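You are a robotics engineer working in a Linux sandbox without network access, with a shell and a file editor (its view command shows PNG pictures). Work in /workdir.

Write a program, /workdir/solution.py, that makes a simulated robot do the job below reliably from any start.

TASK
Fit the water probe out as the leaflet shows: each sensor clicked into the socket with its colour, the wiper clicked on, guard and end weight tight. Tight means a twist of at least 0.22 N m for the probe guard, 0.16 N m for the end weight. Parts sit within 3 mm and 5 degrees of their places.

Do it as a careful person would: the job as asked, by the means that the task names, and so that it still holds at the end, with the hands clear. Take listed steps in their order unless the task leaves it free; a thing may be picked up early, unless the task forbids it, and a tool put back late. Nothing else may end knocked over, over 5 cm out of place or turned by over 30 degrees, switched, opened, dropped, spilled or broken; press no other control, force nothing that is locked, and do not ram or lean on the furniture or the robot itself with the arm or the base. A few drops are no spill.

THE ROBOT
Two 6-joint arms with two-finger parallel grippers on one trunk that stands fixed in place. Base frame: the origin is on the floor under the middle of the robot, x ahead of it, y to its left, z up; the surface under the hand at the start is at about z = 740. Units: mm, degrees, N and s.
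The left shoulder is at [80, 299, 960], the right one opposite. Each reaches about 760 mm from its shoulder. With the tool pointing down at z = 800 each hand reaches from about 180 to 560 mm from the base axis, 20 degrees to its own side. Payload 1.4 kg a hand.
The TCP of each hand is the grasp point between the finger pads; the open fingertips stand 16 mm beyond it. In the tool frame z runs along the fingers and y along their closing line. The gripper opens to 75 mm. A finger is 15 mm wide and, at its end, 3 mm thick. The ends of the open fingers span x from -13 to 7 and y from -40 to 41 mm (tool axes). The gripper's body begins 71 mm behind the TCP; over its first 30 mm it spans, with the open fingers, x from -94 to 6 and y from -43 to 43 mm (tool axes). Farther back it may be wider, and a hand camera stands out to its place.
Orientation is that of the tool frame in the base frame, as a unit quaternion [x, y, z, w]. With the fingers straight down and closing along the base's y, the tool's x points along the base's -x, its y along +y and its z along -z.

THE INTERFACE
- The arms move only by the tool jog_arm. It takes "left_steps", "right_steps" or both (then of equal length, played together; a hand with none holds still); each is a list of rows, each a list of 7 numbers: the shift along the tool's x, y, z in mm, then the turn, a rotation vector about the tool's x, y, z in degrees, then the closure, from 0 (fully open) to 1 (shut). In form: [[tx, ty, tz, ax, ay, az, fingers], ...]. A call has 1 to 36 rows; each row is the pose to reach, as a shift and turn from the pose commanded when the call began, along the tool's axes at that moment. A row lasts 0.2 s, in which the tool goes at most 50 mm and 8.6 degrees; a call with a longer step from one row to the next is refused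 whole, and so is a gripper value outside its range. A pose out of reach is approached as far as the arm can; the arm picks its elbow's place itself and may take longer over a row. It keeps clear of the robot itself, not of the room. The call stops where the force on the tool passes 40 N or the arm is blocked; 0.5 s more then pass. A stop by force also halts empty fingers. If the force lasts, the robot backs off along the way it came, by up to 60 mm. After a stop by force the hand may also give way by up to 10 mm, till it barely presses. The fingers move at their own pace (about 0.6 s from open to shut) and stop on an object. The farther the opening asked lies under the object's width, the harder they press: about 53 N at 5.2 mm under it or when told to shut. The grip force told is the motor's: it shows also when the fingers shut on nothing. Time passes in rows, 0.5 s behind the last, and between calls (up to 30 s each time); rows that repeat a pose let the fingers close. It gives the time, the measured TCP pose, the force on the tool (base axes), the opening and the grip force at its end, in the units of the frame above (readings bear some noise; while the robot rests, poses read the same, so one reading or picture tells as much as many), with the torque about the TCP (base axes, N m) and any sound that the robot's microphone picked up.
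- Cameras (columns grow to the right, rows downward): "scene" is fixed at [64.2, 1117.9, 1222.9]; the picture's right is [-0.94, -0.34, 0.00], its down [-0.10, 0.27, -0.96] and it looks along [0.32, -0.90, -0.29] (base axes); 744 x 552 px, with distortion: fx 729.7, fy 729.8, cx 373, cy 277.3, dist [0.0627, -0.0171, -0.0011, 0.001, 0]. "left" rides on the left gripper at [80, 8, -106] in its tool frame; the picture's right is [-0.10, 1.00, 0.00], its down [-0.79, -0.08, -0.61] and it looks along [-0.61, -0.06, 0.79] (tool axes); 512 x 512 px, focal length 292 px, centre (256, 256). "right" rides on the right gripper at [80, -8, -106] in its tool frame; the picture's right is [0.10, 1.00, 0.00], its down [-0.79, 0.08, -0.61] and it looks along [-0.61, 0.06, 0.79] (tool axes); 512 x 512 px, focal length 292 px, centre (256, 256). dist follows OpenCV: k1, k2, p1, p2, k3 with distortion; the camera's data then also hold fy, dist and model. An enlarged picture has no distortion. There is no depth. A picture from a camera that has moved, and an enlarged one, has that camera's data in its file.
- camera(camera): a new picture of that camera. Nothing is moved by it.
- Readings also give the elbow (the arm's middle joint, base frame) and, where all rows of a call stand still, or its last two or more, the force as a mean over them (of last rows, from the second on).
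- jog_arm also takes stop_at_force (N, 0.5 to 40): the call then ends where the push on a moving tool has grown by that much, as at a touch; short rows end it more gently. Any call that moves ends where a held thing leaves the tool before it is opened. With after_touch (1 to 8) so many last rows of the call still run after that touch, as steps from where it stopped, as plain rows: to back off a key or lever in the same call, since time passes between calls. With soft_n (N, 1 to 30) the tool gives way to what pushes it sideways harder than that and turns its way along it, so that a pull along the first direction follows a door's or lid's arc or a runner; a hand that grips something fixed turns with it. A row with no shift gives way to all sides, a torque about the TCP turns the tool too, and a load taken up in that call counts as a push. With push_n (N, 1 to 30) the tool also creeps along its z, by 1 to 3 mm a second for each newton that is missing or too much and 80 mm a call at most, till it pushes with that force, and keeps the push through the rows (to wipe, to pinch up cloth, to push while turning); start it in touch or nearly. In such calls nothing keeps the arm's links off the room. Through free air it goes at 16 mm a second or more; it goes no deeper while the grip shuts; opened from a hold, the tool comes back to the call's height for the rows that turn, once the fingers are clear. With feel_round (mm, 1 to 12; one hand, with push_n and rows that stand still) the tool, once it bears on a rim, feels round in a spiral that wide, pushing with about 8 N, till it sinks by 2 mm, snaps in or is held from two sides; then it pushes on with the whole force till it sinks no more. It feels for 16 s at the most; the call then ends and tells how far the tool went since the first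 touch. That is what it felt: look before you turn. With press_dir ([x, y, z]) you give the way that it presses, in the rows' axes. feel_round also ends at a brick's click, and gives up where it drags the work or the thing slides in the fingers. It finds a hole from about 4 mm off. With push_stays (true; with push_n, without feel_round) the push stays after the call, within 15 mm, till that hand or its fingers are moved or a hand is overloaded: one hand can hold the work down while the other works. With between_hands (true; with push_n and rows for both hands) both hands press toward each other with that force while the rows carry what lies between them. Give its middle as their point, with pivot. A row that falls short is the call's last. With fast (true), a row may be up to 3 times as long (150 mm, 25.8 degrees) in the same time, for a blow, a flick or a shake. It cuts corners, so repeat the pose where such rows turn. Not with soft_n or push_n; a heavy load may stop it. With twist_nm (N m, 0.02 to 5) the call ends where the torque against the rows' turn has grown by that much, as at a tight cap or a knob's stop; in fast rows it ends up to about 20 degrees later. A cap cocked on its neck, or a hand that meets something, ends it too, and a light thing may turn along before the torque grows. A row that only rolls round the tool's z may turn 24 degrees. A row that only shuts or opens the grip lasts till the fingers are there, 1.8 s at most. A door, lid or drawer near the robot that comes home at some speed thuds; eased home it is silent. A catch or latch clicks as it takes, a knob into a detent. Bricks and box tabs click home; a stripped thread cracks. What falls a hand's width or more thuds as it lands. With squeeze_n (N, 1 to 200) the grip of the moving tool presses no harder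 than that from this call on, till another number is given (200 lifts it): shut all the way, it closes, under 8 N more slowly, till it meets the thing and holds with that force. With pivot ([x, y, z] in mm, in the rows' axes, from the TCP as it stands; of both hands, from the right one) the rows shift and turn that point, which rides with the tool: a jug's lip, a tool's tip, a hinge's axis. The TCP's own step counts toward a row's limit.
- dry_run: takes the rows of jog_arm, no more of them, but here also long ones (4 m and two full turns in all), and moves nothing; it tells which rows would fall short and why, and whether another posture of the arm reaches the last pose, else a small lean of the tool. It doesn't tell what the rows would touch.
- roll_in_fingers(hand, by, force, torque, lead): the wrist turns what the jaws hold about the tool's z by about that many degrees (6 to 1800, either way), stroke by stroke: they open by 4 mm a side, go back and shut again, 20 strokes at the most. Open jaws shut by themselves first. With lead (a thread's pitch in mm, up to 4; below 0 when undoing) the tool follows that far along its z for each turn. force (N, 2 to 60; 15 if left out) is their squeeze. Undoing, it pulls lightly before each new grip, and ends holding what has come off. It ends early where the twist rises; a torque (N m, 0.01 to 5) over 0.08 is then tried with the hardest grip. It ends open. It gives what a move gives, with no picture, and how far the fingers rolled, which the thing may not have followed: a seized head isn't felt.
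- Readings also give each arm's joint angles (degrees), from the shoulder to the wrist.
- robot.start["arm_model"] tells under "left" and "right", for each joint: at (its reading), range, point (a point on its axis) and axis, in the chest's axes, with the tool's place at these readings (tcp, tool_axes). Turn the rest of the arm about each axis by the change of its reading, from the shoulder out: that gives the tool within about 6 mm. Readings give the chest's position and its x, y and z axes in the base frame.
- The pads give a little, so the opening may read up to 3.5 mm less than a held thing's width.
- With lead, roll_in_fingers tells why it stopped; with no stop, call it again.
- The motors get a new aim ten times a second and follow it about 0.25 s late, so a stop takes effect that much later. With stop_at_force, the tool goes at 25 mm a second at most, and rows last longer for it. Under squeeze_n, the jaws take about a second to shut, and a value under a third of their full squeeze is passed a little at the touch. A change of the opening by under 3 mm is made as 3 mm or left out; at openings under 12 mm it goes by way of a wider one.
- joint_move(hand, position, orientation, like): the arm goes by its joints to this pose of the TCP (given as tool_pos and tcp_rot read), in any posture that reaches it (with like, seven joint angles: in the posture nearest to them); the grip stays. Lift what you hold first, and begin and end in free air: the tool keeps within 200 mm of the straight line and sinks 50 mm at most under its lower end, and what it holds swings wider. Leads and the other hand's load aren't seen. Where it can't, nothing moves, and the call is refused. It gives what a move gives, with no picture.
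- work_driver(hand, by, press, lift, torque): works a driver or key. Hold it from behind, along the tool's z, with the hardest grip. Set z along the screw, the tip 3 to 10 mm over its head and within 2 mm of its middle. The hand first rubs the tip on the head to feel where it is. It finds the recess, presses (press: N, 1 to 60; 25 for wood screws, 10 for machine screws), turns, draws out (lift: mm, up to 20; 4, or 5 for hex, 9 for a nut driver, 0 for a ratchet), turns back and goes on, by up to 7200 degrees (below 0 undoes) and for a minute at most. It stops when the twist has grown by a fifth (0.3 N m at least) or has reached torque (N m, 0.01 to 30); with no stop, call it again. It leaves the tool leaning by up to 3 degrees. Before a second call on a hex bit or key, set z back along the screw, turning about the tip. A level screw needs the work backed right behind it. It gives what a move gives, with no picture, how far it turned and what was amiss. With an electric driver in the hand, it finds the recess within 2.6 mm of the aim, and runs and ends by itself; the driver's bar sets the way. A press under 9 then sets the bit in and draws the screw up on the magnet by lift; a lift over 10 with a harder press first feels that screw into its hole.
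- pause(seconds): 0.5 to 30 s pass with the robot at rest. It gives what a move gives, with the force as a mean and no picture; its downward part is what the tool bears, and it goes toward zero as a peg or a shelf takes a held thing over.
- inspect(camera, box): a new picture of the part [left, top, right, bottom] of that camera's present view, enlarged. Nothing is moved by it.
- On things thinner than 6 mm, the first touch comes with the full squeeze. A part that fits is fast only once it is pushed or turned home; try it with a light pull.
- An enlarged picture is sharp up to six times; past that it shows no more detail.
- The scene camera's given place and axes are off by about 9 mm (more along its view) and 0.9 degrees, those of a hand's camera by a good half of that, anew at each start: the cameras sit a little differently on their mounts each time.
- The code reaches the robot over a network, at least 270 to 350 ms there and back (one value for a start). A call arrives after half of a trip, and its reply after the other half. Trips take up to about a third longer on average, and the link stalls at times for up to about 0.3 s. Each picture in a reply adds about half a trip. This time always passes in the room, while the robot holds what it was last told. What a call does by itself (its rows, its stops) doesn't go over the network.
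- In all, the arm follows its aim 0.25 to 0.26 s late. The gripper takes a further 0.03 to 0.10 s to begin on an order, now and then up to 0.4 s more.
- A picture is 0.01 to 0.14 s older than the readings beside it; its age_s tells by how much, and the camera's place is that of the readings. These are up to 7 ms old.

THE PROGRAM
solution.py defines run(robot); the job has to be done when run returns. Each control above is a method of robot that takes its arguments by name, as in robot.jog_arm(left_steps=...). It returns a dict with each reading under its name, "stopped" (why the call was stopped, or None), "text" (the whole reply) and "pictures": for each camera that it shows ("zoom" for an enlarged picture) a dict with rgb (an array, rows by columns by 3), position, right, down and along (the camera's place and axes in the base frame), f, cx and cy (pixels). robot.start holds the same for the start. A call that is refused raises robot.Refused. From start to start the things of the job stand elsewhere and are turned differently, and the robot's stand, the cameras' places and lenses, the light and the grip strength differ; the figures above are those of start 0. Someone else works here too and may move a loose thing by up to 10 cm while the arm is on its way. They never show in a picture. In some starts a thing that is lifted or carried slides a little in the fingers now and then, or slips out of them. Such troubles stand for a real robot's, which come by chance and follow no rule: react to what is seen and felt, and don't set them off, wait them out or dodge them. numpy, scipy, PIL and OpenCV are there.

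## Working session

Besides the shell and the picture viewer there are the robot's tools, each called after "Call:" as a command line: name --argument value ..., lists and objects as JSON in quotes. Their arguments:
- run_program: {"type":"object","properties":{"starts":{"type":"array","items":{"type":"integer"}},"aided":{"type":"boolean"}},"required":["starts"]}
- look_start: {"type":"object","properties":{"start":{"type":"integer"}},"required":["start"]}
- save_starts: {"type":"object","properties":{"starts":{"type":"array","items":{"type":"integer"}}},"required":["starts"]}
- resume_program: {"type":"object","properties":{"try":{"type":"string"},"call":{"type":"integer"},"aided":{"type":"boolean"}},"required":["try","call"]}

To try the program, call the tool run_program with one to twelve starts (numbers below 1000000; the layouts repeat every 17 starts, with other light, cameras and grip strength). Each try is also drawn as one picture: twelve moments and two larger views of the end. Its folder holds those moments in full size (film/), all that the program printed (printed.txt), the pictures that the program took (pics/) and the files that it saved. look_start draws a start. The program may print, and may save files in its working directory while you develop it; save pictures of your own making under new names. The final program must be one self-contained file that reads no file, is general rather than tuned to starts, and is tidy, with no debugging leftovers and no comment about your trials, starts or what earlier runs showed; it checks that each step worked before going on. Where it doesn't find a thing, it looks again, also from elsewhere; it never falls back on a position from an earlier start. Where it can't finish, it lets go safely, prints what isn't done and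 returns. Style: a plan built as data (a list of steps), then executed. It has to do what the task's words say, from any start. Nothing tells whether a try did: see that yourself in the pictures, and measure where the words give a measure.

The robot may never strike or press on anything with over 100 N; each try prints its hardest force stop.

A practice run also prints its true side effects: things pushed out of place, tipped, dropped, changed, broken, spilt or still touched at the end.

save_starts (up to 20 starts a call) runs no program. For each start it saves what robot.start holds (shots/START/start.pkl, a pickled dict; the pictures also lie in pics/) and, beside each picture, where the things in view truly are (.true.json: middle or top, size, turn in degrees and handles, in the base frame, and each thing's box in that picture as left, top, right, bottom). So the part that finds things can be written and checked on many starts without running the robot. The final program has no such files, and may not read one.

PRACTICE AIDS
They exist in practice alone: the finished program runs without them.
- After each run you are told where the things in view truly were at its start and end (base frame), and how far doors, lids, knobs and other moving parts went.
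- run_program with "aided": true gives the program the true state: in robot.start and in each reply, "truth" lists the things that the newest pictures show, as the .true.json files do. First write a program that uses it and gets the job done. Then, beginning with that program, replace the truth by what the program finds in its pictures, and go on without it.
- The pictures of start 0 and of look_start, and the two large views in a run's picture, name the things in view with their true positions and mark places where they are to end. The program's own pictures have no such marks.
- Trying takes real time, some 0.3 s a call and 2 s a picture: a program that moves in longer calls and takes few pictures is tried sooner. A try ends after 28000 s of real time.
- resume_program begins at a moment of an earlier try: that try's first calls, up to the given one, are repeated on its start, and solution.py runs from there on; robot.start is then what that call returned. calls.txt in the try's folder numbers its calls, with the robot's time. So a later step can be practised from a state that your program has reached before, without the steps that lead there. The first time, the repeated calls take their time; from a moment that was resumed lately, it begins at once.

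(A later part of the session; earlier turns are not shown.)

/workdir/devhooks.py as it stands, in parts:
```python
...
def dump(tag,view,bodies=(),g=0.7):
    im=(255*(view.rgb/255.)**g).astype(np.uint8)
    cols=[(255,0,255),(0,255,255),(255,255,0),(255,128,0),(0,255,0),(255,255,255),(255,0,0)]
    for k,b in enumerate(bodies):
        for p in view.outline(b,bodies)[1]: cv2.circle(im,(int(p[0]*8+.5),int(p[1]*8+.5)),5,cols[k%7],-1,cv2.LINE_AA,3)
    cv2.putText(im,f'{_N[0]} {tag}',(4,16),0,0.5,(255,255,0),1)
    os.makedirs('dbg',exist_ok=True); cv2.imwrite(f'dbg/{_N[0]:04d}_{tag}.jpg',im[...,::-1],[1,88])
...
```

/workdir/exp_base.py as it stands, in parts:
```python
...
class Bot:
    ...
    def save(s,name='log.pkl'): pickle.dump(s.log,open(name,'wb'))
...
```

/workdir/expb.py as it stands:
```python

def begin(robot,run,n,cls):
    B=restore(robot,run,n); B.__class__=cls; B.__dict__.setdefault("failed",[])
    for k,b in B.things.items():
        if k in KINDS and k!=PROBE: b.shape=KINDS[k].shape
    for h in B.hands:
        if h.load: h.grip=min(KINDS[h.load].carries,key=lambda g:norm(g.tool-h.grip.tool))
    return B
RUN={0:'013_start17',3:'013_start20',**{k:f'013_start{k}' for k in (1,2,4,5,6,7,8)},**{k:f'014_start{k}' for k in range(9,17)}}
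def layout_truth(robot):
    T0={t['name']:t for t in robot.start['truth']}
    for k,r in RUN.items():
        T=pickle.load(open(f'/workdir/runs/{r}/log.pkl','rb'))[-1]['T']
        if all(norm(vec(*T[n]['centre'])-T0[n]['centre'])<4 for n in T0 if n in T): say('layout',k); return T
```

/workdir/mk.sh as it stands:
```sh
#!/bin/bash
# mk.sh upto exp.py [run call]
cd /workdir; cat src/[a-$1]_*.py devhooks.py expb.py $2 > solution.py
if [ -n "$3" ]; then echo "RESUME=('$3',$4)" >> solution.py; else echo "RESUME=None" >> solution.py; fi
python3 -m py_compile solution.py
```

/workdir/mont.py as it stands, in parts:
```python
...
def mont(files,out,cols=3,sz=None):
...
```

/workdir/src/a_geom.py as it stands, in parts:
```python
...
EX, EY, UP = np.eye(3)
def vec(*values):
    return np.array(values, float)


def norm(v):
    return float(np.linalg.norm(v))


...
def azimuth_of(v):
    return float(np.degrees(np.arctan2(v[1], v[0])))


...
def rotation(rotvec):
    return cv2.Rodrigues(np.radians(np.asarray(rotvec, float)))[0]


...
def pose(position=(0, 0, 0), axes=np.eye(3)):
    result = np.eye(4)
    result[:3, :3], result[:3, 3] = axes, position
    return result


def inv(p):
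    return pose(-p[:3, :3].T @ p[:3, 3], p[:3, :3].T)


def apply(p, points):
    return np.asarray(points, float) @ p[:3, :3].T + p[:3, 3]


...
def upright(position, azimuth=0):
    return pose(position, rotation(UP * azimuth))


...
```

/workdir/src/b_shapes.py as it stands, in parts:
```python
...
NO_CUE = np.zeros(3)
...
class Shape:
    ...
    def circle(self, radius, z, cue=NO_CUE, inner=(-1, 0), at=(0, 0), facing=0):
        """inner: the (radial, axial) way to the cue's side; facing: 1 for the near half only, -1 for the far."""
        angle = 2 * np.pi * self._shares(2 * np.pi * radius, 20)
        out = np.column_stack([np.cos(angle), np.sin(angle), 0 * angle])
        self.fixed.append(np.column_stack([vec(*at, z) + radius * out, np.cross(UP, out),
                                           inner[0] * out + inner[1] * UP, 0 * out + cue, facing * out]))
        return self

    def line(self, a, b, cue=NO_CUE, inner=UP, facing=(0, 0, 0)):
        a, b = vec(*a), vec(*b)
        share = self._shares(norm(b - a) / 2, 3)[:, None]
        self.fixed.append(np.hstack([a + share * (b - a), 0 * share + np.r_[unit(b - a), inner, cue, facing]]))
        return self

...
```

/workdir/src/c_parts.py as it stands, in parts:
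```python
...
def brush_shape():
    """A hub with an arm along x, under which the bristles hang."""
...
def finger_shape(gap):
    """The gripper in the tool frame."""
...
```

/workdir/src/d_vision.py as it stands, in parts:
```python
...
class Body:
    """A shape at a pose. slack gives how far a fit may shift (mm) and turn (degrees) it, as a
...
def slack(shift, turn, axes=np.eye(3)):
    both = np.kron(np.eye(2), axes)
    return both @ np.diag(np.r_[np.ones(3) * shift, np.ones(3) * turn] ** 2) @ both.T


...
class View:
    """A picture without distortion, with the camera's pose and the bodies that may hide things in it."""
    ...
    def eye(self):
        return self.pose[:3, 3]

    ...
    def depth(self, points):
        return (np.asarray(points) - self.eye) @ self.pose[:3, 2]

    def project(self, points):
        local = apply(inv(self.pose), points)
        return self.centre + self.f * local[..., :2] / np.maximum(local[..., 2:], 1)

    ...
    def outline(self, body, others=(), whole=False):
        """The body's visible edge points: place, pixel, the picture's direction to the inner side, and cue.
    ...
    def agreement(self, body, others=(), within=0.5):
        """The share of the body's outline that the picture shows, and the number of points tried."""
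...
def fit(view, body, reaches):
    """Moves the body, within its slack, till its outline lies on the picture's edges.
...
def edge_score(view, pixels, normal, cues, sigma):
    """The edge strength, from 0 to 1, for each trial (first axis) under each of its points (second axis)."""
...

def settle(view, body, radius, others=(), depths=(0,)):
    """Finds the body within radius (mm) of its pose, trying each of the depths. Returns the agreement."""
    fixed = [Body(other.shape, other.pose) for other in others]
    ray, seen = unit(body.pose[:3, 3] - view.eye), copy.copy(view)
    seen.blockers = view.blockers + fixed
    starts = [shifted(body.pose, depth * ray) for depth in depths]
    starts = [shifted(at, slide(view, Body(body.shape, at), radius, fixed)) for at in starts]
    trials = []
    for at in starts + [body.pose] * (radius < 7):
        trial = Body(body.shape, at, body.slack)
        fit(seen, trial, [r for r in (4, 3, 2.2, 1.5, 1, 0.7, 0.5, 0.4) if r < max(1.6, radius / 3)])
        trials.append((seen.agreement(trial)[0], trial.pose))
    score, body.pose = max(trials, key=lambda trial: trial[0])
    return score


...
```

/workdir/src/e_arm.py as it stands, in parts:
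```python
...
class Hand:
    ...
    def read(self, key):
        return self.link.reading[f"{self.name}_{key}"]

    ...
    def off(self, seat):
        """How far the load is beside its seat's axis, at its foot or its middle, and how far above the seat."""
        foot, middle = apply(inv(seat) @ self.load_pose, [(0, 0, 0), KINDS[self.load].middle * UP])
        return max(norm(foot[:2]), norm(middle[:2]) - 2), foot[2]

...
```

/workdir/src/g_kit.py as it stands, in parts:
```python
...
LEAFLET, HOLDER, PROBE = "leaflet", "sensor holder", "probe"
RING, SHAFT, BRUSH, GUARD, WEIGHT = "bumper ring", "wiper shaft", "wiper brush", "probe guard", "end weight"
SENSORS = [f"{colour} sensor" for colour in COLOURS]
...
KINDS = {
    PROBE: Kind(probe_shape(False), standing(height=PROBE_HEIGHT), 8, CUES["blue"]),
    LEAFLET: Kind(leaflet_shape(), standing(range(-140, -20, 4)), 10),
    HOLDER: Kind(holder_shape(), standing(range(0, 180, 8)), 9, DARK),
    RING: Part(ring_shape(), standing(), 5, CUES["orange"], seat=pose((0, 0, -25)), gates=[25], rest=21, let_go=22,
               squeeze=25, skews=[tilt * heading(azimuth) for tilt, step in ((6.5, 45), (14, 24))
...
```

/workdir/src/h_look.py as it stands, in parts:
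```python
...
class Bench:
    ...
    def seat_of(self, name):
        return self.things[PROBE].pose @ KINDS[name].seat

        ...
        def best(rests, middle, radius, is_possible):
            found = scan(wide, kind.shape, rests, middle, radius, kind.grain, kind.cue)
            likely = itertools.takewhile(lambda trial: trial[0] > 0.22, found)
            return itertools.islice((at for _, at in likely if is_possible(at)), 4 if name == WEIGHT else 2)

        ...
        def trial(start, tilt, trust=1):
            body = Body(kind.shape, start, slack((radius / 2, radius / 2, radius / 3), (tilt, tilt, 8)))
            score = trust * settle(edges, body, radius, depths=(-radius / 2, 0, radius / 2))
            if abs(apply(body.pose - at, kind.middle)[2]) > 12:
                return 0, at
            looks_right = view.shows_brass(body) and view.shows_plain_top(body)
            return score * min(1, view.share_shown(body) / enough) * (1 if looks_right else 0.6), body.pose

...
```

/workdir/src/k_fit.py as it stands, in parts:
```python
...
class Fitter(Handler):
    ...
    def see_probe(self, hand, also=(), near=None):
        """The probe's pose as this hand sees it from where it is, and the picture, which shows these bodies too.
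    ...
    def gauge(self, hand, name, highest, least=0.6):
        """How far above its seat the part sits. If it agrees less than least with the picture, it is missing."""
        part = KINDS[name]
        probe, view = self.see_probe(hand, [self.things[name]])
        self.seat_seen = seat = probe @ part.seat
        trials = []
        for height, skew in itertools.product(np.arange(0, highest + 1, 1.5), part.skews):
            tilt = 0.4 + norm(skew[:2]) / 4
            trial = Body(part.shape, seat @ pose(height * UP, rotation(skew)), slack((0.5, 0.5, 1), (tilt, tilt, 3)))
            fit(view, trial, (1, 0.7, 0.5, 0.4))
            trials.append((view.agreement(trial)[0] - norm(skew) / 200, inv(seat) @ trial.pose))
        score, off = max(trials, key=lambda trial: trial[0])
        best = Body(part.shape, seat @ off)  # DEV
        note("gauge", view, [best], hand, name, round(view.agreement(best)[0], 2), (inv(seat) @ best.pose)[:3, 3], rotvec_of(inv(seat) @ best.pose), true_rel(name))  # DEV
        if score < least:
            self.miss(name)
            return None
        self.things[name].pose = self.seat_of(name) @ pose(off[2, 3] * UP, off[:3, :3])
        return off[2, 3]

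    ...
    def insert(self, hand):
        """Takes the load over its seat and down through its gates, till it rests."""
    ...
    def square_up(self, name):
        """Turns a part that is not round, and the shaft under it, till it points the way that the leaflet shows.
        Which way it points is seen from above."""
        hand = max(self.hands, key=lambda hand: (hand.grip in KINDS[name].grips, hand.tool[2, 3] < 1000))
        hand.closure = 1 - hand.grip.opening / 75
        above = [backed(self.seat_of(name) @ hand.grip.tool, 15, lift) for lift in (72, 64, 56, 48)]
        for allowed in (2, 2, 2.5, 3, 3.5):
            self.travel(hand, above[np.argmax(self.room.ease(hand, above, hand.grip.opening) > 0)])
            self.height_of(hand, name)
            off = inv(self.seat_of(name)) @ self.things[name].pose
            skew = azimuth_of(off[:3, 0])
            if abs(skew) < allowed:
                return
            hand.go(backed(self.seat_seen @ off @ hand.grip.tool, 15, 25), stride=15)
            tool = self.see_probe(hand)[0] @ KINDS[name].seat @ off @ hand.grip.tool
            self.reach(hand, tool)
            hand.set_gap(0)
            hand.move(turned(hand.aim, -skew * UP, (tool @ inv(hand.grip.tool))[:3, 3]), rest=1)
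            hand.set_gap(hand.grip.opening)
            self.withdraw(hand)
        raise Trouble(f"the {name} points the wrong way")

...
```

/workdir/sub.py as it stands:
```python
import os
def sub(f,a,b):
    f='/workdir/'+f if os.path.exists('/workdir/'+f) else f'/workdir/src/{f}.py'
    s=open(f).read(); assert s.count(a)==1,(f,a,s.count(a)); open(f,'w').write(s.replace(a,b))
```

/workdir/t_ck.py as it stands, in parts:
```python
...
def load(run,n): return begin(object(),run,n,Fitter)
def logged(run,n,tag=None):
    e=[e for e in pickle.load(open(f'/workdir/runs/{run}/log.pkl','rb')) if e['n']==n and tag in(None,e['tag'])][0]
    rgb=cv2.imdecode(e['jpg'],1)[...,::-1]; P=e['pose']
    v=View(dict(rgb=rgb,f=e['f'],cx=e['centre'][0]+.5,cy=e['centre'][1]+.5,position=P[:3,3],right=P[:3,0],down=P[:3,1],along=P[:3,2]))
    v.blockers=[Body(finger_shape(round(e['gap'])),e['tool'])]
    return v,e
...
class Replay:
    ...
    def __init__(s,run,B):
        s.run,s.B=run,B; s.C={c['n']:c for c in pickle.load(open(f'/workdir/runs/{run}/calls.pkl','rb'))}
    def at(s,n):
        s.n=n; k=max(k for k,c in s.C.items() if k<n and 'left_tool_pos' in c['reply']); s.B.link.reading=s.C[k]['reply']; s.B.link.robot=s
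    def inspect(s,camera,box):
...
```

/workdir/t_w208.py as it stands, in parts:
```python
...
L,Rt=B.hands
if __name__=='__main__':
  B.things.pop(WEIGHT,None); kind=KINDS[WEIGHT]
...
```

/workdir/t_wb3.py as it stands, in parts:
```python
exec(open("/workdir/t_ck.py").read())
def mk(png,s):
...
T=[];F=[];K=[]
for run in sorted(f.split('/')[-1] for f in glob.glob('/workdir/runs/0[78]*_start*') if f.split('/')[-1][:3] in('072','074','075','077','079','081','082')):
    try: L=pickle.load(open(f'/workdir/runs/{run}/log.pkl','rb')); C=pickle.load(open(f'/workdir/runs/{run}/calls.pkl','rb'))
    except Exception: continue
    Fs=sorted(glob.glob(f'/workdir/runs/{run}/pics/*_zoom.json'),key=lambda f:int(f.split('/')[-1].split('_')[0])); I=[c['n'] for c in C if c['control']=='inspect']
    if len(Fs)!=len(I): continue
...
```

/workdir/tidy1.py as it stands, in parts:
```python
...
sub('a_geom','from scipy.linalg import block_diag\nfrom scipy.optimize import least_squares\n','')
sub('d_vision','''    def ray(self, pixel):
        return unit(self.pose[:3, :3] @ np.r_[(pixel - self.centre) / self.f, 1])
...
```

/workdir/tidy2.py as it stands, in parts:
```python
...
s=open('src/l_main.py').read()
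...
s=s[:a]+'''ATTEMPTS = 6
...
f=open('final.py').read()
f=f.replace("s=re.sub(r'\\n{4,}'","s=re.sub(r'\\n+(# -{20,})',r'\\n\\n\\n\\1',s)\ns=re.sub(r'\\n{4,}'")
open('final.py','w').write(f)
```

View /workdir/tmp/m.png

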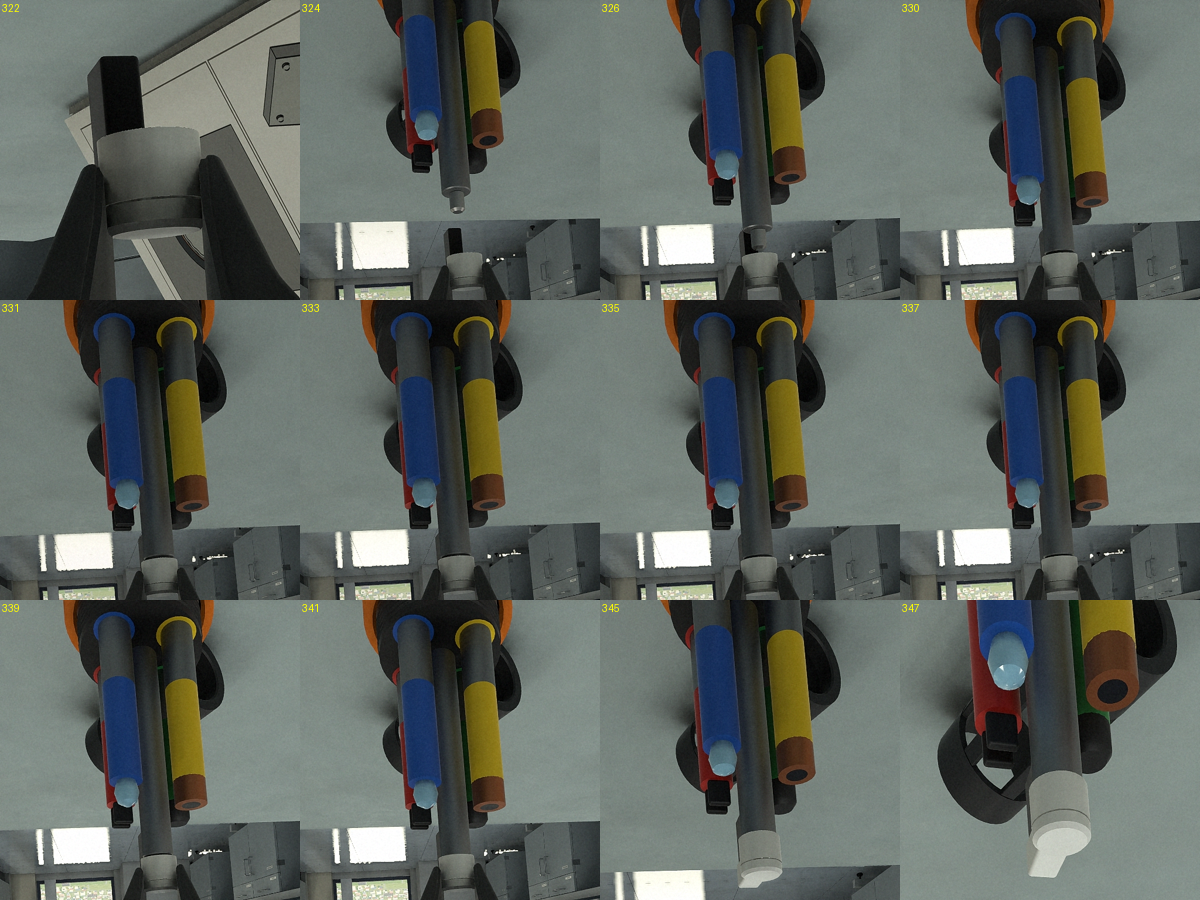

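```bash
cd /workdir && cat > t_b252.py <<'E'
exec(open("/workdir/t_ck.py").read())
cks=sorted(int(f.split('/')[-1][:-4]) for f in glob.glob('/workdir/runs/085_start252/ck/*.pkl')); print(cks)
B=load('085_start252',[c for c in cks if c>=405][0]); h=B.hands[0]
def zoomfile(run,n):
    F=sorted(glob.glob(f'/workdir/runs/{run}/pics/*_zoom.png'),key=lambda f:int(f.split('/')[-1].split('_')[0]))
    I=[int(l.split()[0]) for l in open(f'/workdir/runs/{run}/calls.txt') if l.split()[-1]=='inspect']; return F[I.index(n)]
class Stub:
    def inspect(s,camera,box):
        d=json.load(open(s.p[:-4]+'.json')); d['rgb']=np.array(Image.open(s.p).convert('RGB')); return dict(pictures=dict(zoom=d),text='')
S=Stub(); B.link.robot=S; B.fitted=[n for n in B.fitted if n!=BRUSH]; ims=[]
for run,n in (('085_start252',394),('085_start252',405),('084_start252',345),('084_start252',347)):
    S.p=zoomfile(run,n); d=json.load(open(S.p[:-4]+'.json'))
    P=pose(d['position'],Rotation.from_matrix(np.column_stack([d['right'],d['down'],d['along']])).as_matrix())
    T=P@inv(B.link.first_mounts[h.name]); r=dict(B.link.reading); r['left_tool_pos']=T[:3,3]; r['left_tcp_rot']=Rotation.from_matrix(T[:3,:3]).as_quat(); r['left_finger_gap']=34; B.link.reading=r
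    B.things[BRUSH]=Body(KINDS[BRUSH].shape,B.seat_of(BRUSH))
    probe,view=B.see_probe(h,[B.things[BRUSH]]); seat=probe@KINDS[BRUSH].seat; out=[]
    for sk in (-8,-4,0,4,8):
        t=Body(KINDS[BRUSH].shape,seat@pose((0,0,0),rotation(sk*UP)),slack((.5,.5,1),(.4,.4,3))); fit(view,t,(1,.7,.5,.4)); off=inv(seat)@t.pose
        out.append((round(view.agreement(t)[0],2),round(azimuth_of(off[:3,0]),1),off[:3,3].round(1).tolist()))
    print(run,n,'probe az',round(azimuth_of(probe[:3,0]),2),out)
    im=view.rgb.copy()
    for p in view.outline(Body(KINDS[BRUSH].shape,seat))[1]: cv2.circle(im,tuple(np.round(p).astype(int)),1,(255,0,255),-1)
    c=view.project(apply(seat,(6,0,22))).astype(int); Image.fromarray(im).crop((c[0]-100,c[1]-100,c[0]+100,c[1]+100)).resize((400,400)).save(f'/workdir/tmp/b{len(ims)}.png'); ims.append(f'/workdir/tmp/b{len(ims)}.png')
import sys; sys.path.insert(0,'/workdir'); from mont import mont; mont(ims,'/workdir/tmp/m.png',4,330)
E
python3 t_b252.py 2>&1 | grep -v "^\[" | cut -c1-330
```

```text
085_start252 394 probe az 135.63 [(0.7, -7.8, [0.2, 0.0, 0.1]), (0.79, -3.0, [0.2, 0.0, 0.0]), (0.87, 2.6, [0.2, 0.0, 0.0]), (0.86, 2.8, [0.2, 0.0, 0.0]), (0.8, 6.7, [0.2, 0.0, 0.0])]
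085_start252 405 probe az 135.51 [(0.71, -6.0, [0.2, 0.1, -0.0]), (0.86, 0.7, [0.2, 0.0, -0.0]), (0.86, 1.0, [0.3, 0.1, -0.1]), (0.85, 1.1, [0.3, 0.1, -0.1]), (0.78, 7.6, [0.2, 0.0, -0.1])]
084_start252 345 probe az 135.62 [(0.9, -5.8, [0.2, 0.1, 0.1]), (0.87, -4.3, [0.2, 0.1, 0.0]), (0.86, -0.7, [0.2, 0.0, 0.1]), (0.84, 2.8, [0.2, 0.1, 0.0]), (0.83, 8.1, [0.2, 0.0, 0.1])]
084_start252 347 probe az 135.58 [(0.86, -5.6, [0.2, 0.0, 0.0]), (0.85, -3.0, [0.3, 0.1, -0.1]), (0.85, -3.0, [0.2, 0.1, -0.1]), (0.8, 2.9, [0.2, 0.0, -0.0]), (0.79, 8.3, [0.2, 0.0, -0.0])]
```

View /workdir/tmp/m.png

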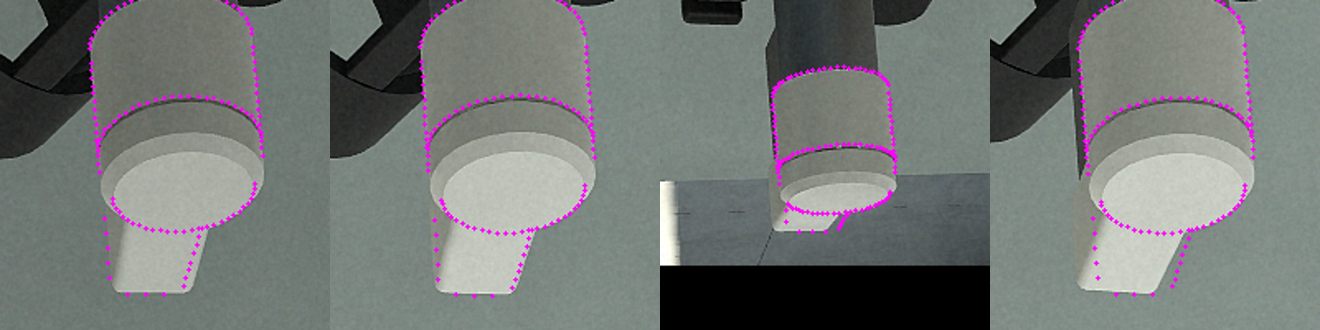

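```bash
cd /workdir && cat > t_spin.py <<'E'
exec(open("/workdir/t_ck.py").read())
def mk(png,s):
    P=s['pose']; v=View(dict(rgb=np.array(Image.open(png).convert('RGB')),f=s['f'],cx=s['centre'][0]+.5,cy=s['centre'][1]+.5,position=P[:3,3],right=P[:3,0],down=P[:3,1],along=P[:3,2])); v.blockers=[Body(finger_shape(round(s['gap'])),s['tool'])]; return v
TURNS=np.arange(-14,14.1,0.5)
def curves(view,at):
    out=[]
    for turn in TURNS:
        b=Body(KINDS[BRUSH].shape,at@upright((0,0,0),turn)); pts,px,nm,cu=view.outline(b)
        loc=apply(inv(b.pose),pts); k=norm(loc[:,:2],axis=1)>8 if False else np.hypot(*loc[:,:2].T)>8
        if k.sum()<4: out.append((0,0,0,0,0)); continue
        sc=view.f/np.median(view.depth(pts)); e1=edge_score(view,px[None,k],nm[None,k],cu[k],0.2*sc)[0]; e2=edge_score(view,px[None,k],nm[None,k],cu[k],0.35*sc)[0]
        out.append((e1.mean(),e2.mean(),e1.sum(),e2.sum(),k.sum()))
    return np.array(out)
if __name__=='__main__':
  S=[]
  for run in sorted(f.split('/')[-1] for f in glob.glob('/workdir/runs/0[78]*_start*') if f.split('/')[-1][:3] in('070','071','072','074','075','077','079','081','082','085')):
    try: L=pickle.load(open(f'/workdir/runs/{run}/log.pkl','rb')); C=pickle.load(open(f'/workdir/runs/{run}/calls.pkl','rb'))
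    except Exception: continue
    Fs=sorted(glob.glob(f'/workdir/runs/{run}/pics/*_zoom.json'),key=lambda f:int(f.split('/')[-1].split('_')[0])); I=[c['n'] for c in C if c['control']=='inspect']
    if len(Fs)!=len(I): continue
    tgt=-45 if int(run.split('start')[1])%17 in(10,14) else -90
    for e in L:
        if e['tag']=='gauge' and e['name']==BRUSH and e['score']>0.6 and (e['T'] or {}).get('wiper brush'):
            pr=[p for p in L if p['n']==e['n'] and p['tag']=='probe']
            if not pr: continue
            seat=pr[-1]['poses'][0]@KINDS[BRUSH].seat; off=inv(seat)@e['poses'][0]; old=azimuth_of(off[:3,0])
            png=Fs[I.index(e['n'])][:-5]+'.png'; v=mk(png,e)
            S.append(dict(run=run,n=e['n'],png=png,e={k:e[k] for k in('pose','f','centre','gap','tool')},true=e['T']['wiper brush']['yaw']-tgt,old=old,eye=v.eye[2],at=e['poses'][0]@upright((0,0,0),-old),c=curves(v,e['poses'][0]@upright((0,0,0),-old))))
  pickle.dump(S,open('/workdir/tmp/spin.pkl','wb'))
  for nm,A in (('above',[s for s in S if s['eye']>1005]),('low',[s for s in S if s['eye']<=1005])):
    print(nm,len(A),'true',np.percentile([s['true'] for s in A],[0,5,50,95,100]),'pts',np.percentile([s['c'][28,4] for s in A],[0,5,50]))
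    print(' old',np.percentile([s['old']-s['true'] for s in A],[0,2,10,50,90,98,100]).round(1))
    for j in range(4): print(' ',j,np.percentile([TURNS[s['c'][:,j].argmax()]-s['true'] for s in A],[0,2,10,50,90,98,100]).round(1))
E
python3 t_spin.py; grep -n "def cushion" -A32 src/b_shapes.py
```

```text
above 89 true [-6. -3.  0.  2.  5.] pts [21. 24. 52.]
 old [-1.7 -1.5 -0.1  0.5  1.   1.4  1.5]
  0 [-1.  -1.  -0.5  1.   1.5  2.   2. ]
  1 [-2.  -1.1 -1.   1.   2.5  2.5  4. ]
  2 [-11.  -10.6  -9.6  -5.5   0.6   1.5   1.5]
  3 [-11.  -10.6  -9.6  -6.   -0.5   1.    1.5]
low 86 true [-6. -3.  0.  2.  5.] pts [22.   31.25 53.  ]
 old [-2.6 -1.9 -1.   0.5  1.2  1.8  6. ]
  0 [-5.  -3.  -2.   0.5  2.   2.5  3.5]
  1 [-6.5 -5.  -2.5  1.   2.5  4.8  6.5]
  2 [-11.5 -10.6  -9.5  -5.5  -0.5   0.6   1.5]
  3 [-11.5 -10.6  -9.5  -6.   -1.2   1.    1.5]
102:    def cushion(self, xs, ys, zs, cue=NO_CUE, joined=()):
103-        """A block with rounded edges, which show only in its outline. joined are the (axis, end) of its faces
104-        that lie against something else."""
105-        spans, ways = np.array([xs, ys, zs], float), np.eye(3)
106-        for k, first, second in itertools.product(range(3), (0, 1), (0, 1)):
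107-            faces = ((k + 1) % 3, first), ((k + 2) % 3, second)
108-            if not set(faces) & set(joined):
109-                corner = sum(spans[axis, end] * ways[axis] for axis, end in faces)
110-                inward = [(1 - 2 * end) * ways[axis] for axis, end in faces]
111-                for facing in inward:
112-                    self.line(*(corner + z * ways[k] for z in spans[k] + (0.8, -0.8)), cue, sum(inward), facing)
113-        return self.solid(box(xs, ys, zs))
114-
115-    def rectangle(self, xs, ys, z, cue=NO_CUE, middle=(0, 0, 0)):
116-        corners = [vec(xs[0], ys[0], z), vec(xs[1], ys[0], z), vec(xs[1], ys[1], z), vec(xs[0], ys[1], z)]
117-        for a, b in zip(corners, corners[1:] + corners[:1]):
118-            self.line(a, b, cue, unit(middle - (a + b) / 2))
119-        return self
120-
121-    def block(self, xs, ys, zs, cue):
122-        middle = np.mean([xs, ys, zs], axis=1)
123-        for x in xs:
124-            for y in ys:
125-                self.line((x, y, zs[0]), (x, y, zs[1]), cue, unit(middle - (x, y, middle[2])))
126-        return self.rectangle(xs, ys, zs[0], cue, middle).rectangle(xs, ys, zs[1], cue, middle).solid(box(xs, ys, zs))
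127-
128-    def hides(self, eye, points, margin):
129-        hidden = np.zeros(len(points), bool)
130-        for solid in self.solids:
131-            hidden |= solid.hides(eye, points, margin)
132-        return hidden
133-
134-    def distance(self, points):
```

```bash
cd /workdir && cat > t_spin2.py <<'E'
__name__='x'
exec(open("/workdir/t_spin.py").read())
S=[s for s in pickle.load(open('/workdir/tmp/spin.pkl','rb')) if s['eye']>1005]; sh=KINDS[BRUSH].shape
def refit(v,at,turn):
    t=Body(sh,at@upright((0,0,0),turn),slack((.5,.5,1),(.4,.4,3))); fit(v,t,(1,.7,.5,.4)); return v.agreement(t)[0],azimuth_of((inv(at)@t.pose)[:3,0])
R=[];O={d:[] for d in(-7,-5,-3.5,3.5,5,7)}
for s in S:
    v=mk(s['png'],s['e']); sw=TURNS[s['c'][:,0].argmax()]; c=s['c'][:,0]; far=c[abs(TURNS-sw)>=3].max()
    R.append((sw-s['true'],refit(v,s['at'],sw)[1]-s['true'],c.max(),c.max()-far))
    for d in O:
        tr=[(lambda r:(r[0]-abs(k)/200,r[1]))(refit(v,s['at'],s['true']+d+k)) for k in (0,-8,8)]; O[d].append(max(tr)[1]-s['true'])
print(np.percentile(R,[0,2,10,50,90,98,100],axis=0).round(2))
for d in O: print('old, seat off by',d,np.percentile(O[d],[0,10,50,90,100]).round(1))
E
python3 t_spin2.py; python3 - <<'E' 2>&1 | grep -v "^\[" | cut -c1-200
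s=open('/workdir/t_b252.py').read().split("    for sk in")[0]
__name__='x'
exec(open('/workdir/t_spin.py').read()); __name__='x'
exec(s.replace('exec(open("/workdir/t_ck.py").read())','')+'''    t=Body(KINDS[BRUSH].shape,seat,slack((.5,.5,1),(.4,.4,3))); fit(view,t,(1,.7,.5,.4)); a=azimuth_of((inv(seat)@t.pose)[:3,0])
    c=curves(view,t.pose@upright((0,0,0),-a))[:,0]; sw=TURNS[c.argmax()]
    t=Body(t.shape,t.pose@upright((0,0,0),sw-a),t.slack); fit(view,t,(1,.7,.5,.4)); print(run,n,'sweep',sw,'refit',round(azimuth_of((inv(seat)@t.pose)[:3,0]),1),c[8:45:3].round(2))
''')
E
```

```text
[[-1.   -1.42  0.36  0.02]
 [-1.   -0.92  0.41  0.02]
 [-0.5  -0.21  0.44  0.05]
 [ 1.    0.47  0.7   0.08]
 [ 1.5   0.99  0.76  0.16]
 [ 2.    1.25  0.77  0.28]
 [ 2.    1.58  0.78  0.33]]
old, seat off by -7 [-5.5 -0.5  0.4  1.   1.6]
old, seat off by -5 [-4.9 -0.4  0.3  1.   2. ]
old, seat off by -3.5 [-2.7 -1.3  0.2  0.8  3.5]
old, seat off by 3.5 [-1.7 -0.   0.7  1.2  2. ]
old, seat off by 5 [-1.7 -0.1  0.7  1.2  3.9]
old, seat off by 7 [-1.6 -0.1  0.6  1.2  7.9]
085_start252 394 sweep 2.5 refit 2.7 [0.07 0.08 0.09 0.09 0.2  0.19 0.2  0.46 0.61 0.61 0.43 0.23 0.13]
085_start252 405 sweep 1.0 refit 1.0 [0.08 0.09 0.09 0.12 0.25 0.25 0.52 0.61 0.59 0.37 0.25 0.17 0.12]
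084_start252 345 sweep -6.0 refit -5.8 [0.12 0.15 0.54 0.64 0.5  0.45 0.35 0.31 0.21 0.18 0.15 0.15 0.1 ]
084_start252 347 sweep -3.0 refit -3.1 [0.16 0.17 0.31 0.58 0.56 0.51 0.33 0.22 0.18 0.17 0.12 0.09 0.08]
```

```bash
cd /workdir && grep -n "def line" -A10 src/b_shapes.py; cat > t_spin3.py <<'E'
__name__='x'
exec(open("/workdir/t_spin.py").read())
S=[s for s in pickle.load(open('/workdir/tmp/spin.pkl','rb')) if s['eye']>1005]
src=open('/workdir/t_b252.py').read().split("    for sk in")[0].replace('exec(open("/workdir/t_ck.py").read())','').replace("(('085_start252',394),('085_start252',405),('084_start252',345),('084_start252',347))","(('084_start252',347),)")
S0=S; exec(src); S=S0
t=Body(KINDS[BRUSH].shape,seat,slack((.5,.5,1),(.4,.4,3))); fit(view,t,(1,.7,.5,.4)); at347=t.pose@upright((0,0,0),-azimuth_of((inv(seat)@t.pose)[:3,0]))
V=[(mk(s['png'],s['e']),s['at'],s['true']) for s in S]+[(view,at347,-5)]
def refit(sh,v,at,turn):
    t=Body(sh,at@upright((0,0,0),turn),slack((.5,.5,1),(.4,.4,3))); fit(v,t,(1,.7,.5,.4)); return azimuth_of((inv(at)@t.pose)[:3,0])
for inset in (None,0.1,0.3,0.55):
    sh=brush_shape()
    if inset is not None:
        for side in (-1,1): sh.line(vec(8,side*(3.43-inset),25.92),vec(19.7,side*(3.43-inset),25.92),NO_CUE,-side*EY,side*EY)
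    KINDS[BRUSH].shape=sh; R=[]
    for v,at,true in V:
        sw=TURNS[curves(v,at)[:,0].argmax()]; R.append((sw-true,refit(sh,v,at,sw)-true))
    R=np.array(R); print('R',inset,np.percentile(R[:-1],[0,10,50,90,100],axis=0).round(1).T.tolist(),R[:-1].std(0).round(2),'347:',R[-1].round(1))
E
python3 t_spin3.py 2>&1 | grep -v "^\[" | cut -c1-200
```

```text
96:    def line(self, a, b, cue=NO_CUE, inner=UP, facing=(0, 0, 0)):
97-        a, b = vec(*a), vec(*b)
98-        share = self._shares(norm(b - a) / 2, 3)[:, None]
99-        self.fixed.append(np.hstack([a + share * (b - a), 0 * share + np.r_[unit(b - a), inner, cue, facing]]))
100-        return self
101-
102-    def cushion(self, xs, ys, zs, cue=NO_CUE, joined=()):
103-        """A block with rounded edges, which show only in its outline. joined are the (axis, end) of its faces
104-        that lie against something else."""
105-        spans, ways = np.array([xs, ys, zs], float), np.eye(3)
106-        for k, first, second in itertools.product(range(3), (0, 1), (0, 1)):
R None [[-1.0, -0.5, 1.0, 1.5, 2.0], [-1.4, -0.2, 0.5, 1.0, 1.6]] [0.79 0.53] 347: [2.  1.9]
R 0.1 [[-1.5, -1.0, 0.5, 1.5, 2.0], [-1.8, -0.9, 0.3, 0.9, 1.6]] [0.91 0.73] 347: [-0.5 -0.6]
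R 0.3 [[-1.5, -1.0, 0.5, 1.5, 2.0], [-1.7, -0.5, 0.4, 0.9, 2.0]] [0.91 0.68] 347: [-0.5 -0.6]
R 0.55 [[-4.5, -1.0, 0.5, 1.5, 2.0], [-4.5, -0.3, 0.4, 1.0, 2.1]] [0.99 0.81] 347: [-0.5 -0.6]
```

```bash
cd /workdir && cat > t_spin4.py <<'E'
__name__='x'
exec(open("/workdir/t_spin.py").read())
a=brush_shape(); b=brush_shape()
for side in (-1,1): b.line((8,side*3.2,25.92),(19.7,side*3.2,25.92),NO_CUE,-side*EY,side*EY)
D=collections.defaultdict(list)
for run in sorted(f.split('/')[-1] for f in glob.glob('/workdir/runs/0[78]*_start*') if f.split('/')[-1][:3] in('077','079','082','085')):
    L=pickle.load(open(f'/workdir/runs/{run}/log.pkl','rb')); C=pickle.load(open(f'/workdir/runs/{run}/calls.pkl','rb'))
    Fs=sorted(glob.glob(f'/workdir/runs/{run}/pics/*_zoom.json'),key=lambda f:int(f.split('/')[-1].split('_')[0])); I=[c['n'] for c in C if c['control']=='inspect']
    if len(Fs)!=len(I): continue
    for e in L:
        if e['tag'] in('look','confirm','load','gauge') and e['name']==BRUSH and e['score']>0.6:
            v=mk(Fs[I.index(e['n'])][:-5]+'.png',e); D[e['tag']].append([v.agreement(Body(s,e['poses'][0]))[0] for s in (a,b)])
for k,x in D.items():
    x=np.array(x); print(k,len(x),np.percentile(x[:,1]-x[:,0],[0,10,50,90,100]).round(3),np.percentile(x[:,1],[0,10,50]).round(2))
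E
python3 t_spin4.py
```

```text
confirm 46 [-0.05 -0.05 -0.04 -0.04  0.  ] [0.6  0.75 0.84]
look 76 [-0.05 -0.04  0.    0.    0.01] [0.72 0.84 0.96]
load 252 [-0.04 -0.01  0.    0.01  0.01] [0.67 0.86 0.95]
gauge 85 [-0.05 -0.04 -0.01  0.    0.01] [0.73 0.79 0.95]
```

```bash
cd /workdir && python3 - <<'E'
from sub import sub
sub('d_vision','''def settle(view, body, radius, others=(), depths=(0,)):''','''def best_spin(view, shape, at, hub=8):
    """The pose, turned a little about its axis, in which the edges beyond the hub's radius (mm) show best."""
    def strength(spun):
        points, pixels, normal, cues = view.outline(Body(shape, spun))
        far = np.hypot(*apply(inv(spun), points)[:, :2].T) > hub
        if far.sum() < 4:
            return 0
        sigma = 0.2 * view.f / np.median(view.depth(points))
        return edge_score(view, pixels[None, far], normal[None, far], cues[far], sigma).mean()

    return max((at @ upright((0, 0, 0), turn) for turn in sorted(np.arange(-14, 14.1, 0.5), key=abs)), key=strength)


def settle(view, body, radius, others=(), depths=(0,)):''')
sub('k_fit','''        score, off = max(trials, key=lambda trial: trial[0])
''','''        score, off = max(trials, key=lambda trial: trial[0])
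        if not part.is_round:
            spun = Body(part.shape, best_spin(view, part.shape, seat @ off), slack((0.5, 0.5, 1), (0.4, 0.4, 3)))
            fit(view, spun, (1, 0.7, 0.5, 0.4))
            off = inv(seat) @ spun.pose
''')
sub('k_fit','for allowed in (2, 2, 2.5, 3, 3.5):','for allowed in (1.6, 1.8, 2, 2.5, 2.8):')
E
python3 - <<'E' 2>&1 | grep -v "^\[" | cut -c1-200
exec(open('/workdir/t_b252.py').read().split("    probe,view=")[0]+'''    hgt=B.gauge(h,BRUSH,9); print(run,n,round(hgt,2),round(azimuth_of((inv(B.seat_of(BRUSH))@B.things[BRUSH].pose)[:3,0]),1))
''')
E
cd /workdir && ./mk.sh l exp0.py
```

```text
085_start252 394 -0.03 2.7
085_start252 405 -0.19 1.0
084_start252 345 0.03 -5.8
084_start252 347 -0.19 -3.1
```

Call:
run_program --starts '[286,299,303,273,271,283]' --aided true

```text
start 286: the program ran to its end; ended at 1020 s after 617 calls; force stops 0; side effects: none; picture: runs/086_start286/film.png
truly, at the start (base frame, mm): bumper ring middle [624.0, 99.0, 745.0], turned -109.0 degrees; green oxygen sensor middle [327.0, 582.0, 783.0], turned -45.0 degrees; blue acidity sensor middle [353.0, 556.0, 783.0], turned -45.0 degrees; yellow turbidity sensor middle [378.0, 531.0, 783.0], turned -45.0 degrees; red conductivity sensor middle [404.0, 505.0, 783.0], turned -45.0 degrees; wiper shaft middle [429.0, 480.0, 795.0], turned -45.0 degrees; wiper brush middle [462.0, 447.0, 780.0], turned -45.0 degrees; probe guard middle [568.0, 272.0, 769.0], turned 107.0 degrees; end weight middle [318.0, 211.0, 750.0], turned 52.0 degrees; funnel lid middle [92.0, 735.0, 753.0], turned -45.0 degrees; silicone bung middle [4.0, 732.0, 753.0], turned -45.0 degrees; sensor holder middle [394.0, 515.0, 765.0], turned -45.0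 degrees; filter funnel middle [11.0, 824.0, 779.0], turned -45.0 degrees
truly, at the end (base frame, mm): bumper ring middle [424.0, 368.0, 830.0], turned -76.0 degrees; green oxygen sensor middle [441.0, 368.0, 877.0], turned -79.0 degrees; blue acidity sensor middle [408.0, 368.0, 877.0], turned -84.0 degrees; yellow turbidity sensor middle [424.0, 384.0, 877.0], turned -104.0 degrees; red conductivity sensor middle [424.0, 351.0, 877.0], turned -50.0 degrees; wiper shaft middle [424.0, 368.0, 889.0], turned -31.0 degrees; wiper brush middle [429.0, 363.0, 931.0], turned -45.0 degrees; probe guard middle [424.0, 368.0, 902.0], turned 122.0 degrees; end weight middle [424.0, 368.0, 971.0], turned 135.0 degrees; sensor holder middle [394.0, 515.0, 765.0], turned -45.0 degrees; funnel lid middle [92.0, 735.0, 753.0], turned -45.0 degrees
The probe guard is tight at 0.64 N m.
The end weight is tight at 0.54 N m.
The probe is fitted out.

start 299: the program ran to its end; ended at 1128 s after 670 calls; force stops 0; side effects: none; picture: runs/086_start299/film.png
truly, at the start (base frame, mm): bumper ring middle [528.0, 7.0, 745.0], turned 142.0 degrees; green oxygen sensor middle [302.0, 602.0, 783.0], turned -67.0 degrees; blue acidity sensor middle [316.0, 569.0, 783.0], turned -67.0 degrees; yellow turbidity sensor middle [330.0, 536.0, 783.0], turned -67.0 degrees; red conductivity sensor middle [344.0, 502.0, 783.0], turned -67.0 degrees; wiper shaft middle [357.0, 469.0, 795.0], turned -67.0 degrees; wiper brush middle [376.0, 426.0, 780.0], turned -67.0 degrees; probe guard middle [556.0, 227.0, 769.0], turned -156.0 degrees; end weight middle [512.0, 433.0, 750.0], turned -138.0 degrees; funnel lid middle [92.0, 665.0, 753.0], turned -45.0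 degrees; sensor holder middle [338.0, 515.0, 765.0], turned -67.0 degrees
truly, at the end (base frame, mm): bumper ring middle [424.0, 297.0, 830.0], turned 168.0 degrees; green oxygen sensor middle [441.0, 297.0, 877.0], turned -122.0 degrees; blue acidity sensor middle [408.0, 297.0, 877.0], turned -123.0 degrees; yellow turbidity sensor middle [424.0, 314.0, 877.0], turned -136.0 degrees; red conductivity sensor middle [424.0, 280.0, 877.0], turned -78.0 degrees; wiper shaft middle [424.0, 297.0, 889.0], turned -142.0 degrees; wiper brush middle [429.0, 292.0, 931.0], turned -46.0 degrees; probe guard middle [424.0, 297.0, 902.0], turned 117.0 degrees; end weight middle [424.0, 297.0, 971.0], turned -158.0 degrees; sensor holder middle [338.0, 515.0, 765.0], turned -67.0 degrees; funnel lid middle [92.0, 665.0, 753.0], turned -45.0 degrees
The probe guard is tight at 0.79 N m.
The end weight is tight at 0.66 N m.
The probe is fitted out.

start 303: the program ran to its end; ended at 1140 s after 650 calls; force stops 0; side effects: none; picture: runs/086_start303/film.png
truly, at the start (base frame, mm): bumper ring middle [624.0, 99.0, 745.0], turned -109.0 degrees; green oxygen sensor middle [327.0, 582.0, 783.0], turned -45.0 degrees; blue acidity sensor middle [353.0, 556.0, 783.0], turned -45.0 degrees; yellow turbidity sensor middle [378.0, 531.0, 783.0], turned -45.0 degrees; red conductivity sensor middle [404.0, 505.0, 783.0], turned -45.0 degrees; wiper shaft middle [429.0, 480.0, 795.0], turned -45.0 degrees; wiper brush middle [462.0, 447.0, 780.0], turned -45.0 degrees; probe guard middle [568.0, 272.0, 769.0], turned 107.0 degrees; end weight middle [318.0, 211.0, 750.0], turned 52.0 degrees; funnel lid middle [92.0, 735.0, 753.0], turned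 -45.0 degrees; silicone bung middle [4.0, 732.0, 753.0], turned -45.0 degrees; sensor holder middle [394.0, 515.0, 765.0], turned -45.0 degrees; filter funnel middle [11.0, 824.0, 779.0], turned -45.0 degrees
truly, at the end (base frame, mm): bumper ring middle [424.0, 367.0, 830.0], turned -75.0 degrees; green oxygen sensor middle [441.0, 368.0, 877.0], turned -79.0 degrees; blue acidity sensor middle [408.0, 368.0, 877.0], turned -84.0 degrees; yellow turbidity sensor middle [424.0, 384.0, 877.0], turned -103.0 degrees; red conductivity sensor middle [424.0, 351.0, 877.0], turned -50.0 degrees; wiper shaft middle [424.0, 368.0, 889.0], turned -31.0 degrees; wiper brush middle [429.0, 363.0, 931.0], turned -45.0 degrees; probe guard middle [424.0, 368.0, 902.0], turned -136.0 degrees; end weight middle [424.0, 368.0, 971.0], turned 142.0 degrees; sensor holder middle [394.0, 515.0, 765.0], turned -45.0 degrees; funnel lid middle [92.0, 735.0, 753.0], turned -45.0 degrees
The probe guard is tight at 0.75 N m.
The end weight is tight at 0.67 N m.
The probe is fitted out.

start 273: the program ran to its end; ended at 1172 s after 686 calls; force stops 0; side effects: none; picture: runs/086_start273/film.png
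truly, at the start (base frame, mm): bumper ring middle [406.0, -75.0, 745.0], turned -94.0 degrees; green oxygen sensor middle [581.0, 258.0, 783.0], turned -111.0 degrees; blue acidity sensor middle [568.0, 225.0, 783.0], turned -111.0 degrees; yellow turbidity sensor middle [555.0, 191.0, 783.0], turned -111.0 degrees; red conductivity sensor middle [542.0, 158.0, 783.0], turned -111.0 degrees; wiper shaft middle [529.0, 124.0, 795.0], turned -111.0 degrees; wiper brush middle [512.0, 81.0, 780.0], turned -111.0 degrees; probe guard middle [328.0, -255.0, 769.0], turned 126.0 degrees; end weight middle [666.0, -392.0, 750.0], turned -179.0 degrees; silicone bung middle [470.0, 465.0, 753.0], turned -90.0 degrees; filter funnel middle [540.0, 525.0, 779.0], turned -90.0 degrees; funnel lid middle [535.0, 405.0, 753.0], turned -90.0 degrees; suction flask middle [505.0, 647.0, 795.0], turned -90.0 degrees
truly, at the end (base frame, mm): bumper ring middle [510.0, -90.0, 830.0], turned -110.0 degrees; green oxygen sensor middle [522.0, -102.0, 877.0], turned -145.0 degrees; blue acidity sensor middle [498.0, -79.0, 877.0], turned -148.0 degrees; yellow turbidity sensor middle [522.0, -79.0, 877.0], turned -171.0 degrees; red conductivity sensor middle [498.0, -102.0, 877.0], turned -106.0 degrees; wiper shaft middle [510.0, -90.0, 889.0], turned -151.0 degrees; wiper brush middle [510.0, -97.0, 931.0], turned -91.0 degrees; probe guard middle [510.0, -90.0, 902.0], turned 163.0 degrees; end weight middle [510.0, -90.0, 971.0], turned -144.0 degrees; silicone bung middle [470.0, 465.0, 753.0], turned -90.0 degrees
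Trying again: the bumper ring is not where it was.
The probe guard is tight at 0.49 N m.
The end weight is tight at 0.57 N m.
The probe is fitted out.

start 271: the program ran to its end; ended at 1027 s after 585 calls; force stops 0; side effects: none; picture: runs/086_start271/film.png
truly, at the start (base frame, mm): bumper ring middle [603.0, -249.0, 745.0], turned 18.0 degrees; green oxygen sensor middle [437.0, 287.0, 783.0], turned -82.0 degrees; blue acidity sensor middle [442.0, 251.0, 783.0], turned -82.0 degrees; yellow turbidity sensor middle [447.0, 215.0, 783.0], turned -82.0 degrees; red conductivity sensor middle [451.0, 180.0, 783.0], turned -82.0 degrees; wiper shaft middle [456.0, 144.0, 795.0], turned -82.0 degrees; wiper brush middle [462.0, 98.0, 780.0], turned -82.0 degrees; probe guard middle [424.0, -241.0, 769.0], turned 57.0 degrees; end weight middle [527.0, -431.0, 750.0], turned -124.0 degrees; silicone bung middle [520.0, 515.0, 753.0], turned -90.0 degrees; sensor holder middle [450.0, 194.0, 765.0], turned -82.0 degrees; funnel lid middle [585.0, 455.0, 753.0], turned -90.0 degrees; filter funnel middle [590.0, 575.0, 779.0], turned -90.0 degrees; suction flask middle [555.0, 697.0, 795.0], turned -90.0 degrees
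truly, at the end (base frame, mm): bumper ring middle [559.0, -41.0, 830.0], turned 43.0 degrees; green oxygen sensor middle [572.0, -52.0, 877.0], turned -113.0 degrees; blue acidity sensor middle [548.0, -29.0, 877.0], turned -122.0 degrees; yellow turbidity sensor middle [572.0, -29.0, 877.0], turned -145.0 degrees; red conductivity sensor middle [548.0, -52.0, 877.0], turned -86.0 degrees; wiper shaft middle [560.0, -40.0, 889.0], turned -134.0 degrees; wiper brush middle [560.0, -47.0, 931.0], turned -91.0 degrees; probe guard middle [560.0, -40.0, 902.0], turned -146.0 degrees; end weight middle [560.0, -40.0, 971.0], turned -73.0 degrees
The probe guard is tight at 0.54 N m.
The end weight is tight at 0.45 N m.
The probe is fitted out.

start 283: the program ran to its end; ended at 1078 s after 628 calls; force stops 0; side effects: none; picture: runs/086_start283/film.png
truly, at the start (base frame, mm): bumper ring middle [686.0, -13.0, 745.0], turned 112.0 degrees; green oxygen sensor middle [550.0, 300.0, 783.0], turned -123.0 degrees; blue acidity sensor middle [530.0, 270.0, 783.0], turned -123.0 degrees; yellow turbidity sensor middle [510.0, 240.0, 783.0], turned -123.0 degrees; red conductivity sensor middle [491.0, 210.0, 783.0], turned -123.0 degrees; wiper shaft middle [471.0, 180.0, 795.0], turned -123.0 degrees; wiper brush middle [445.0, 141.0, 780.0], turned -123.0 degrees; probe guard middle [526.0, -207.0, 769.0], turned 173.0 degrees; end weight middle [420.0, -316.0, 750.0], turned -10.0 degrees; silicone bung middle [520.0, 515.0, 753.0], turned -90.0 degrees; filter funnel middle [590.0, 575.0, 779.0], turned -90.0 degrees; funnel lid middle [585.0, 455.0, 753.0], turned -90.0 degrees; sensor holder middle [498.0, 222.0, 765.0], turned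 -123.0 degrees; suction flask middle [555.0, 697.0, 795.0], turned -90.0 degrees
truly, at the end (base frame, mm): bumper ring middle [560.0, -40.0, 830.0], turned 99.0 degrees; green oxygen sensor middle [572.0, -52.0, 877.0], turned -147.0 degrees; blue acidity sensor middle [548.0, -29.0, 877.0], turned -162.0 degrees; yellow turbidity sensor middle [572.0, -29.0, 877.0], turned -179.0 degrees; red conductivity sensor middle [548.0, -52.0, 877.0], turned -121.0 degrees; wiper shaft middle [560.0, -40.0, 889.0], turned -166.0 degrees; wiper brush middle [560.0, -47.0, 931.0], turned -91.0 degrees; probe guard middle [560.0, -40.0, 902.0], turned -160.0 degrees; end weight middle [560.0, -40.0, 971.0], turned 24.0 degrees
The probe guard is tight at 0.63 N m.
The end weight is tight at 0.46 N m.
The probe is fitted out.
```

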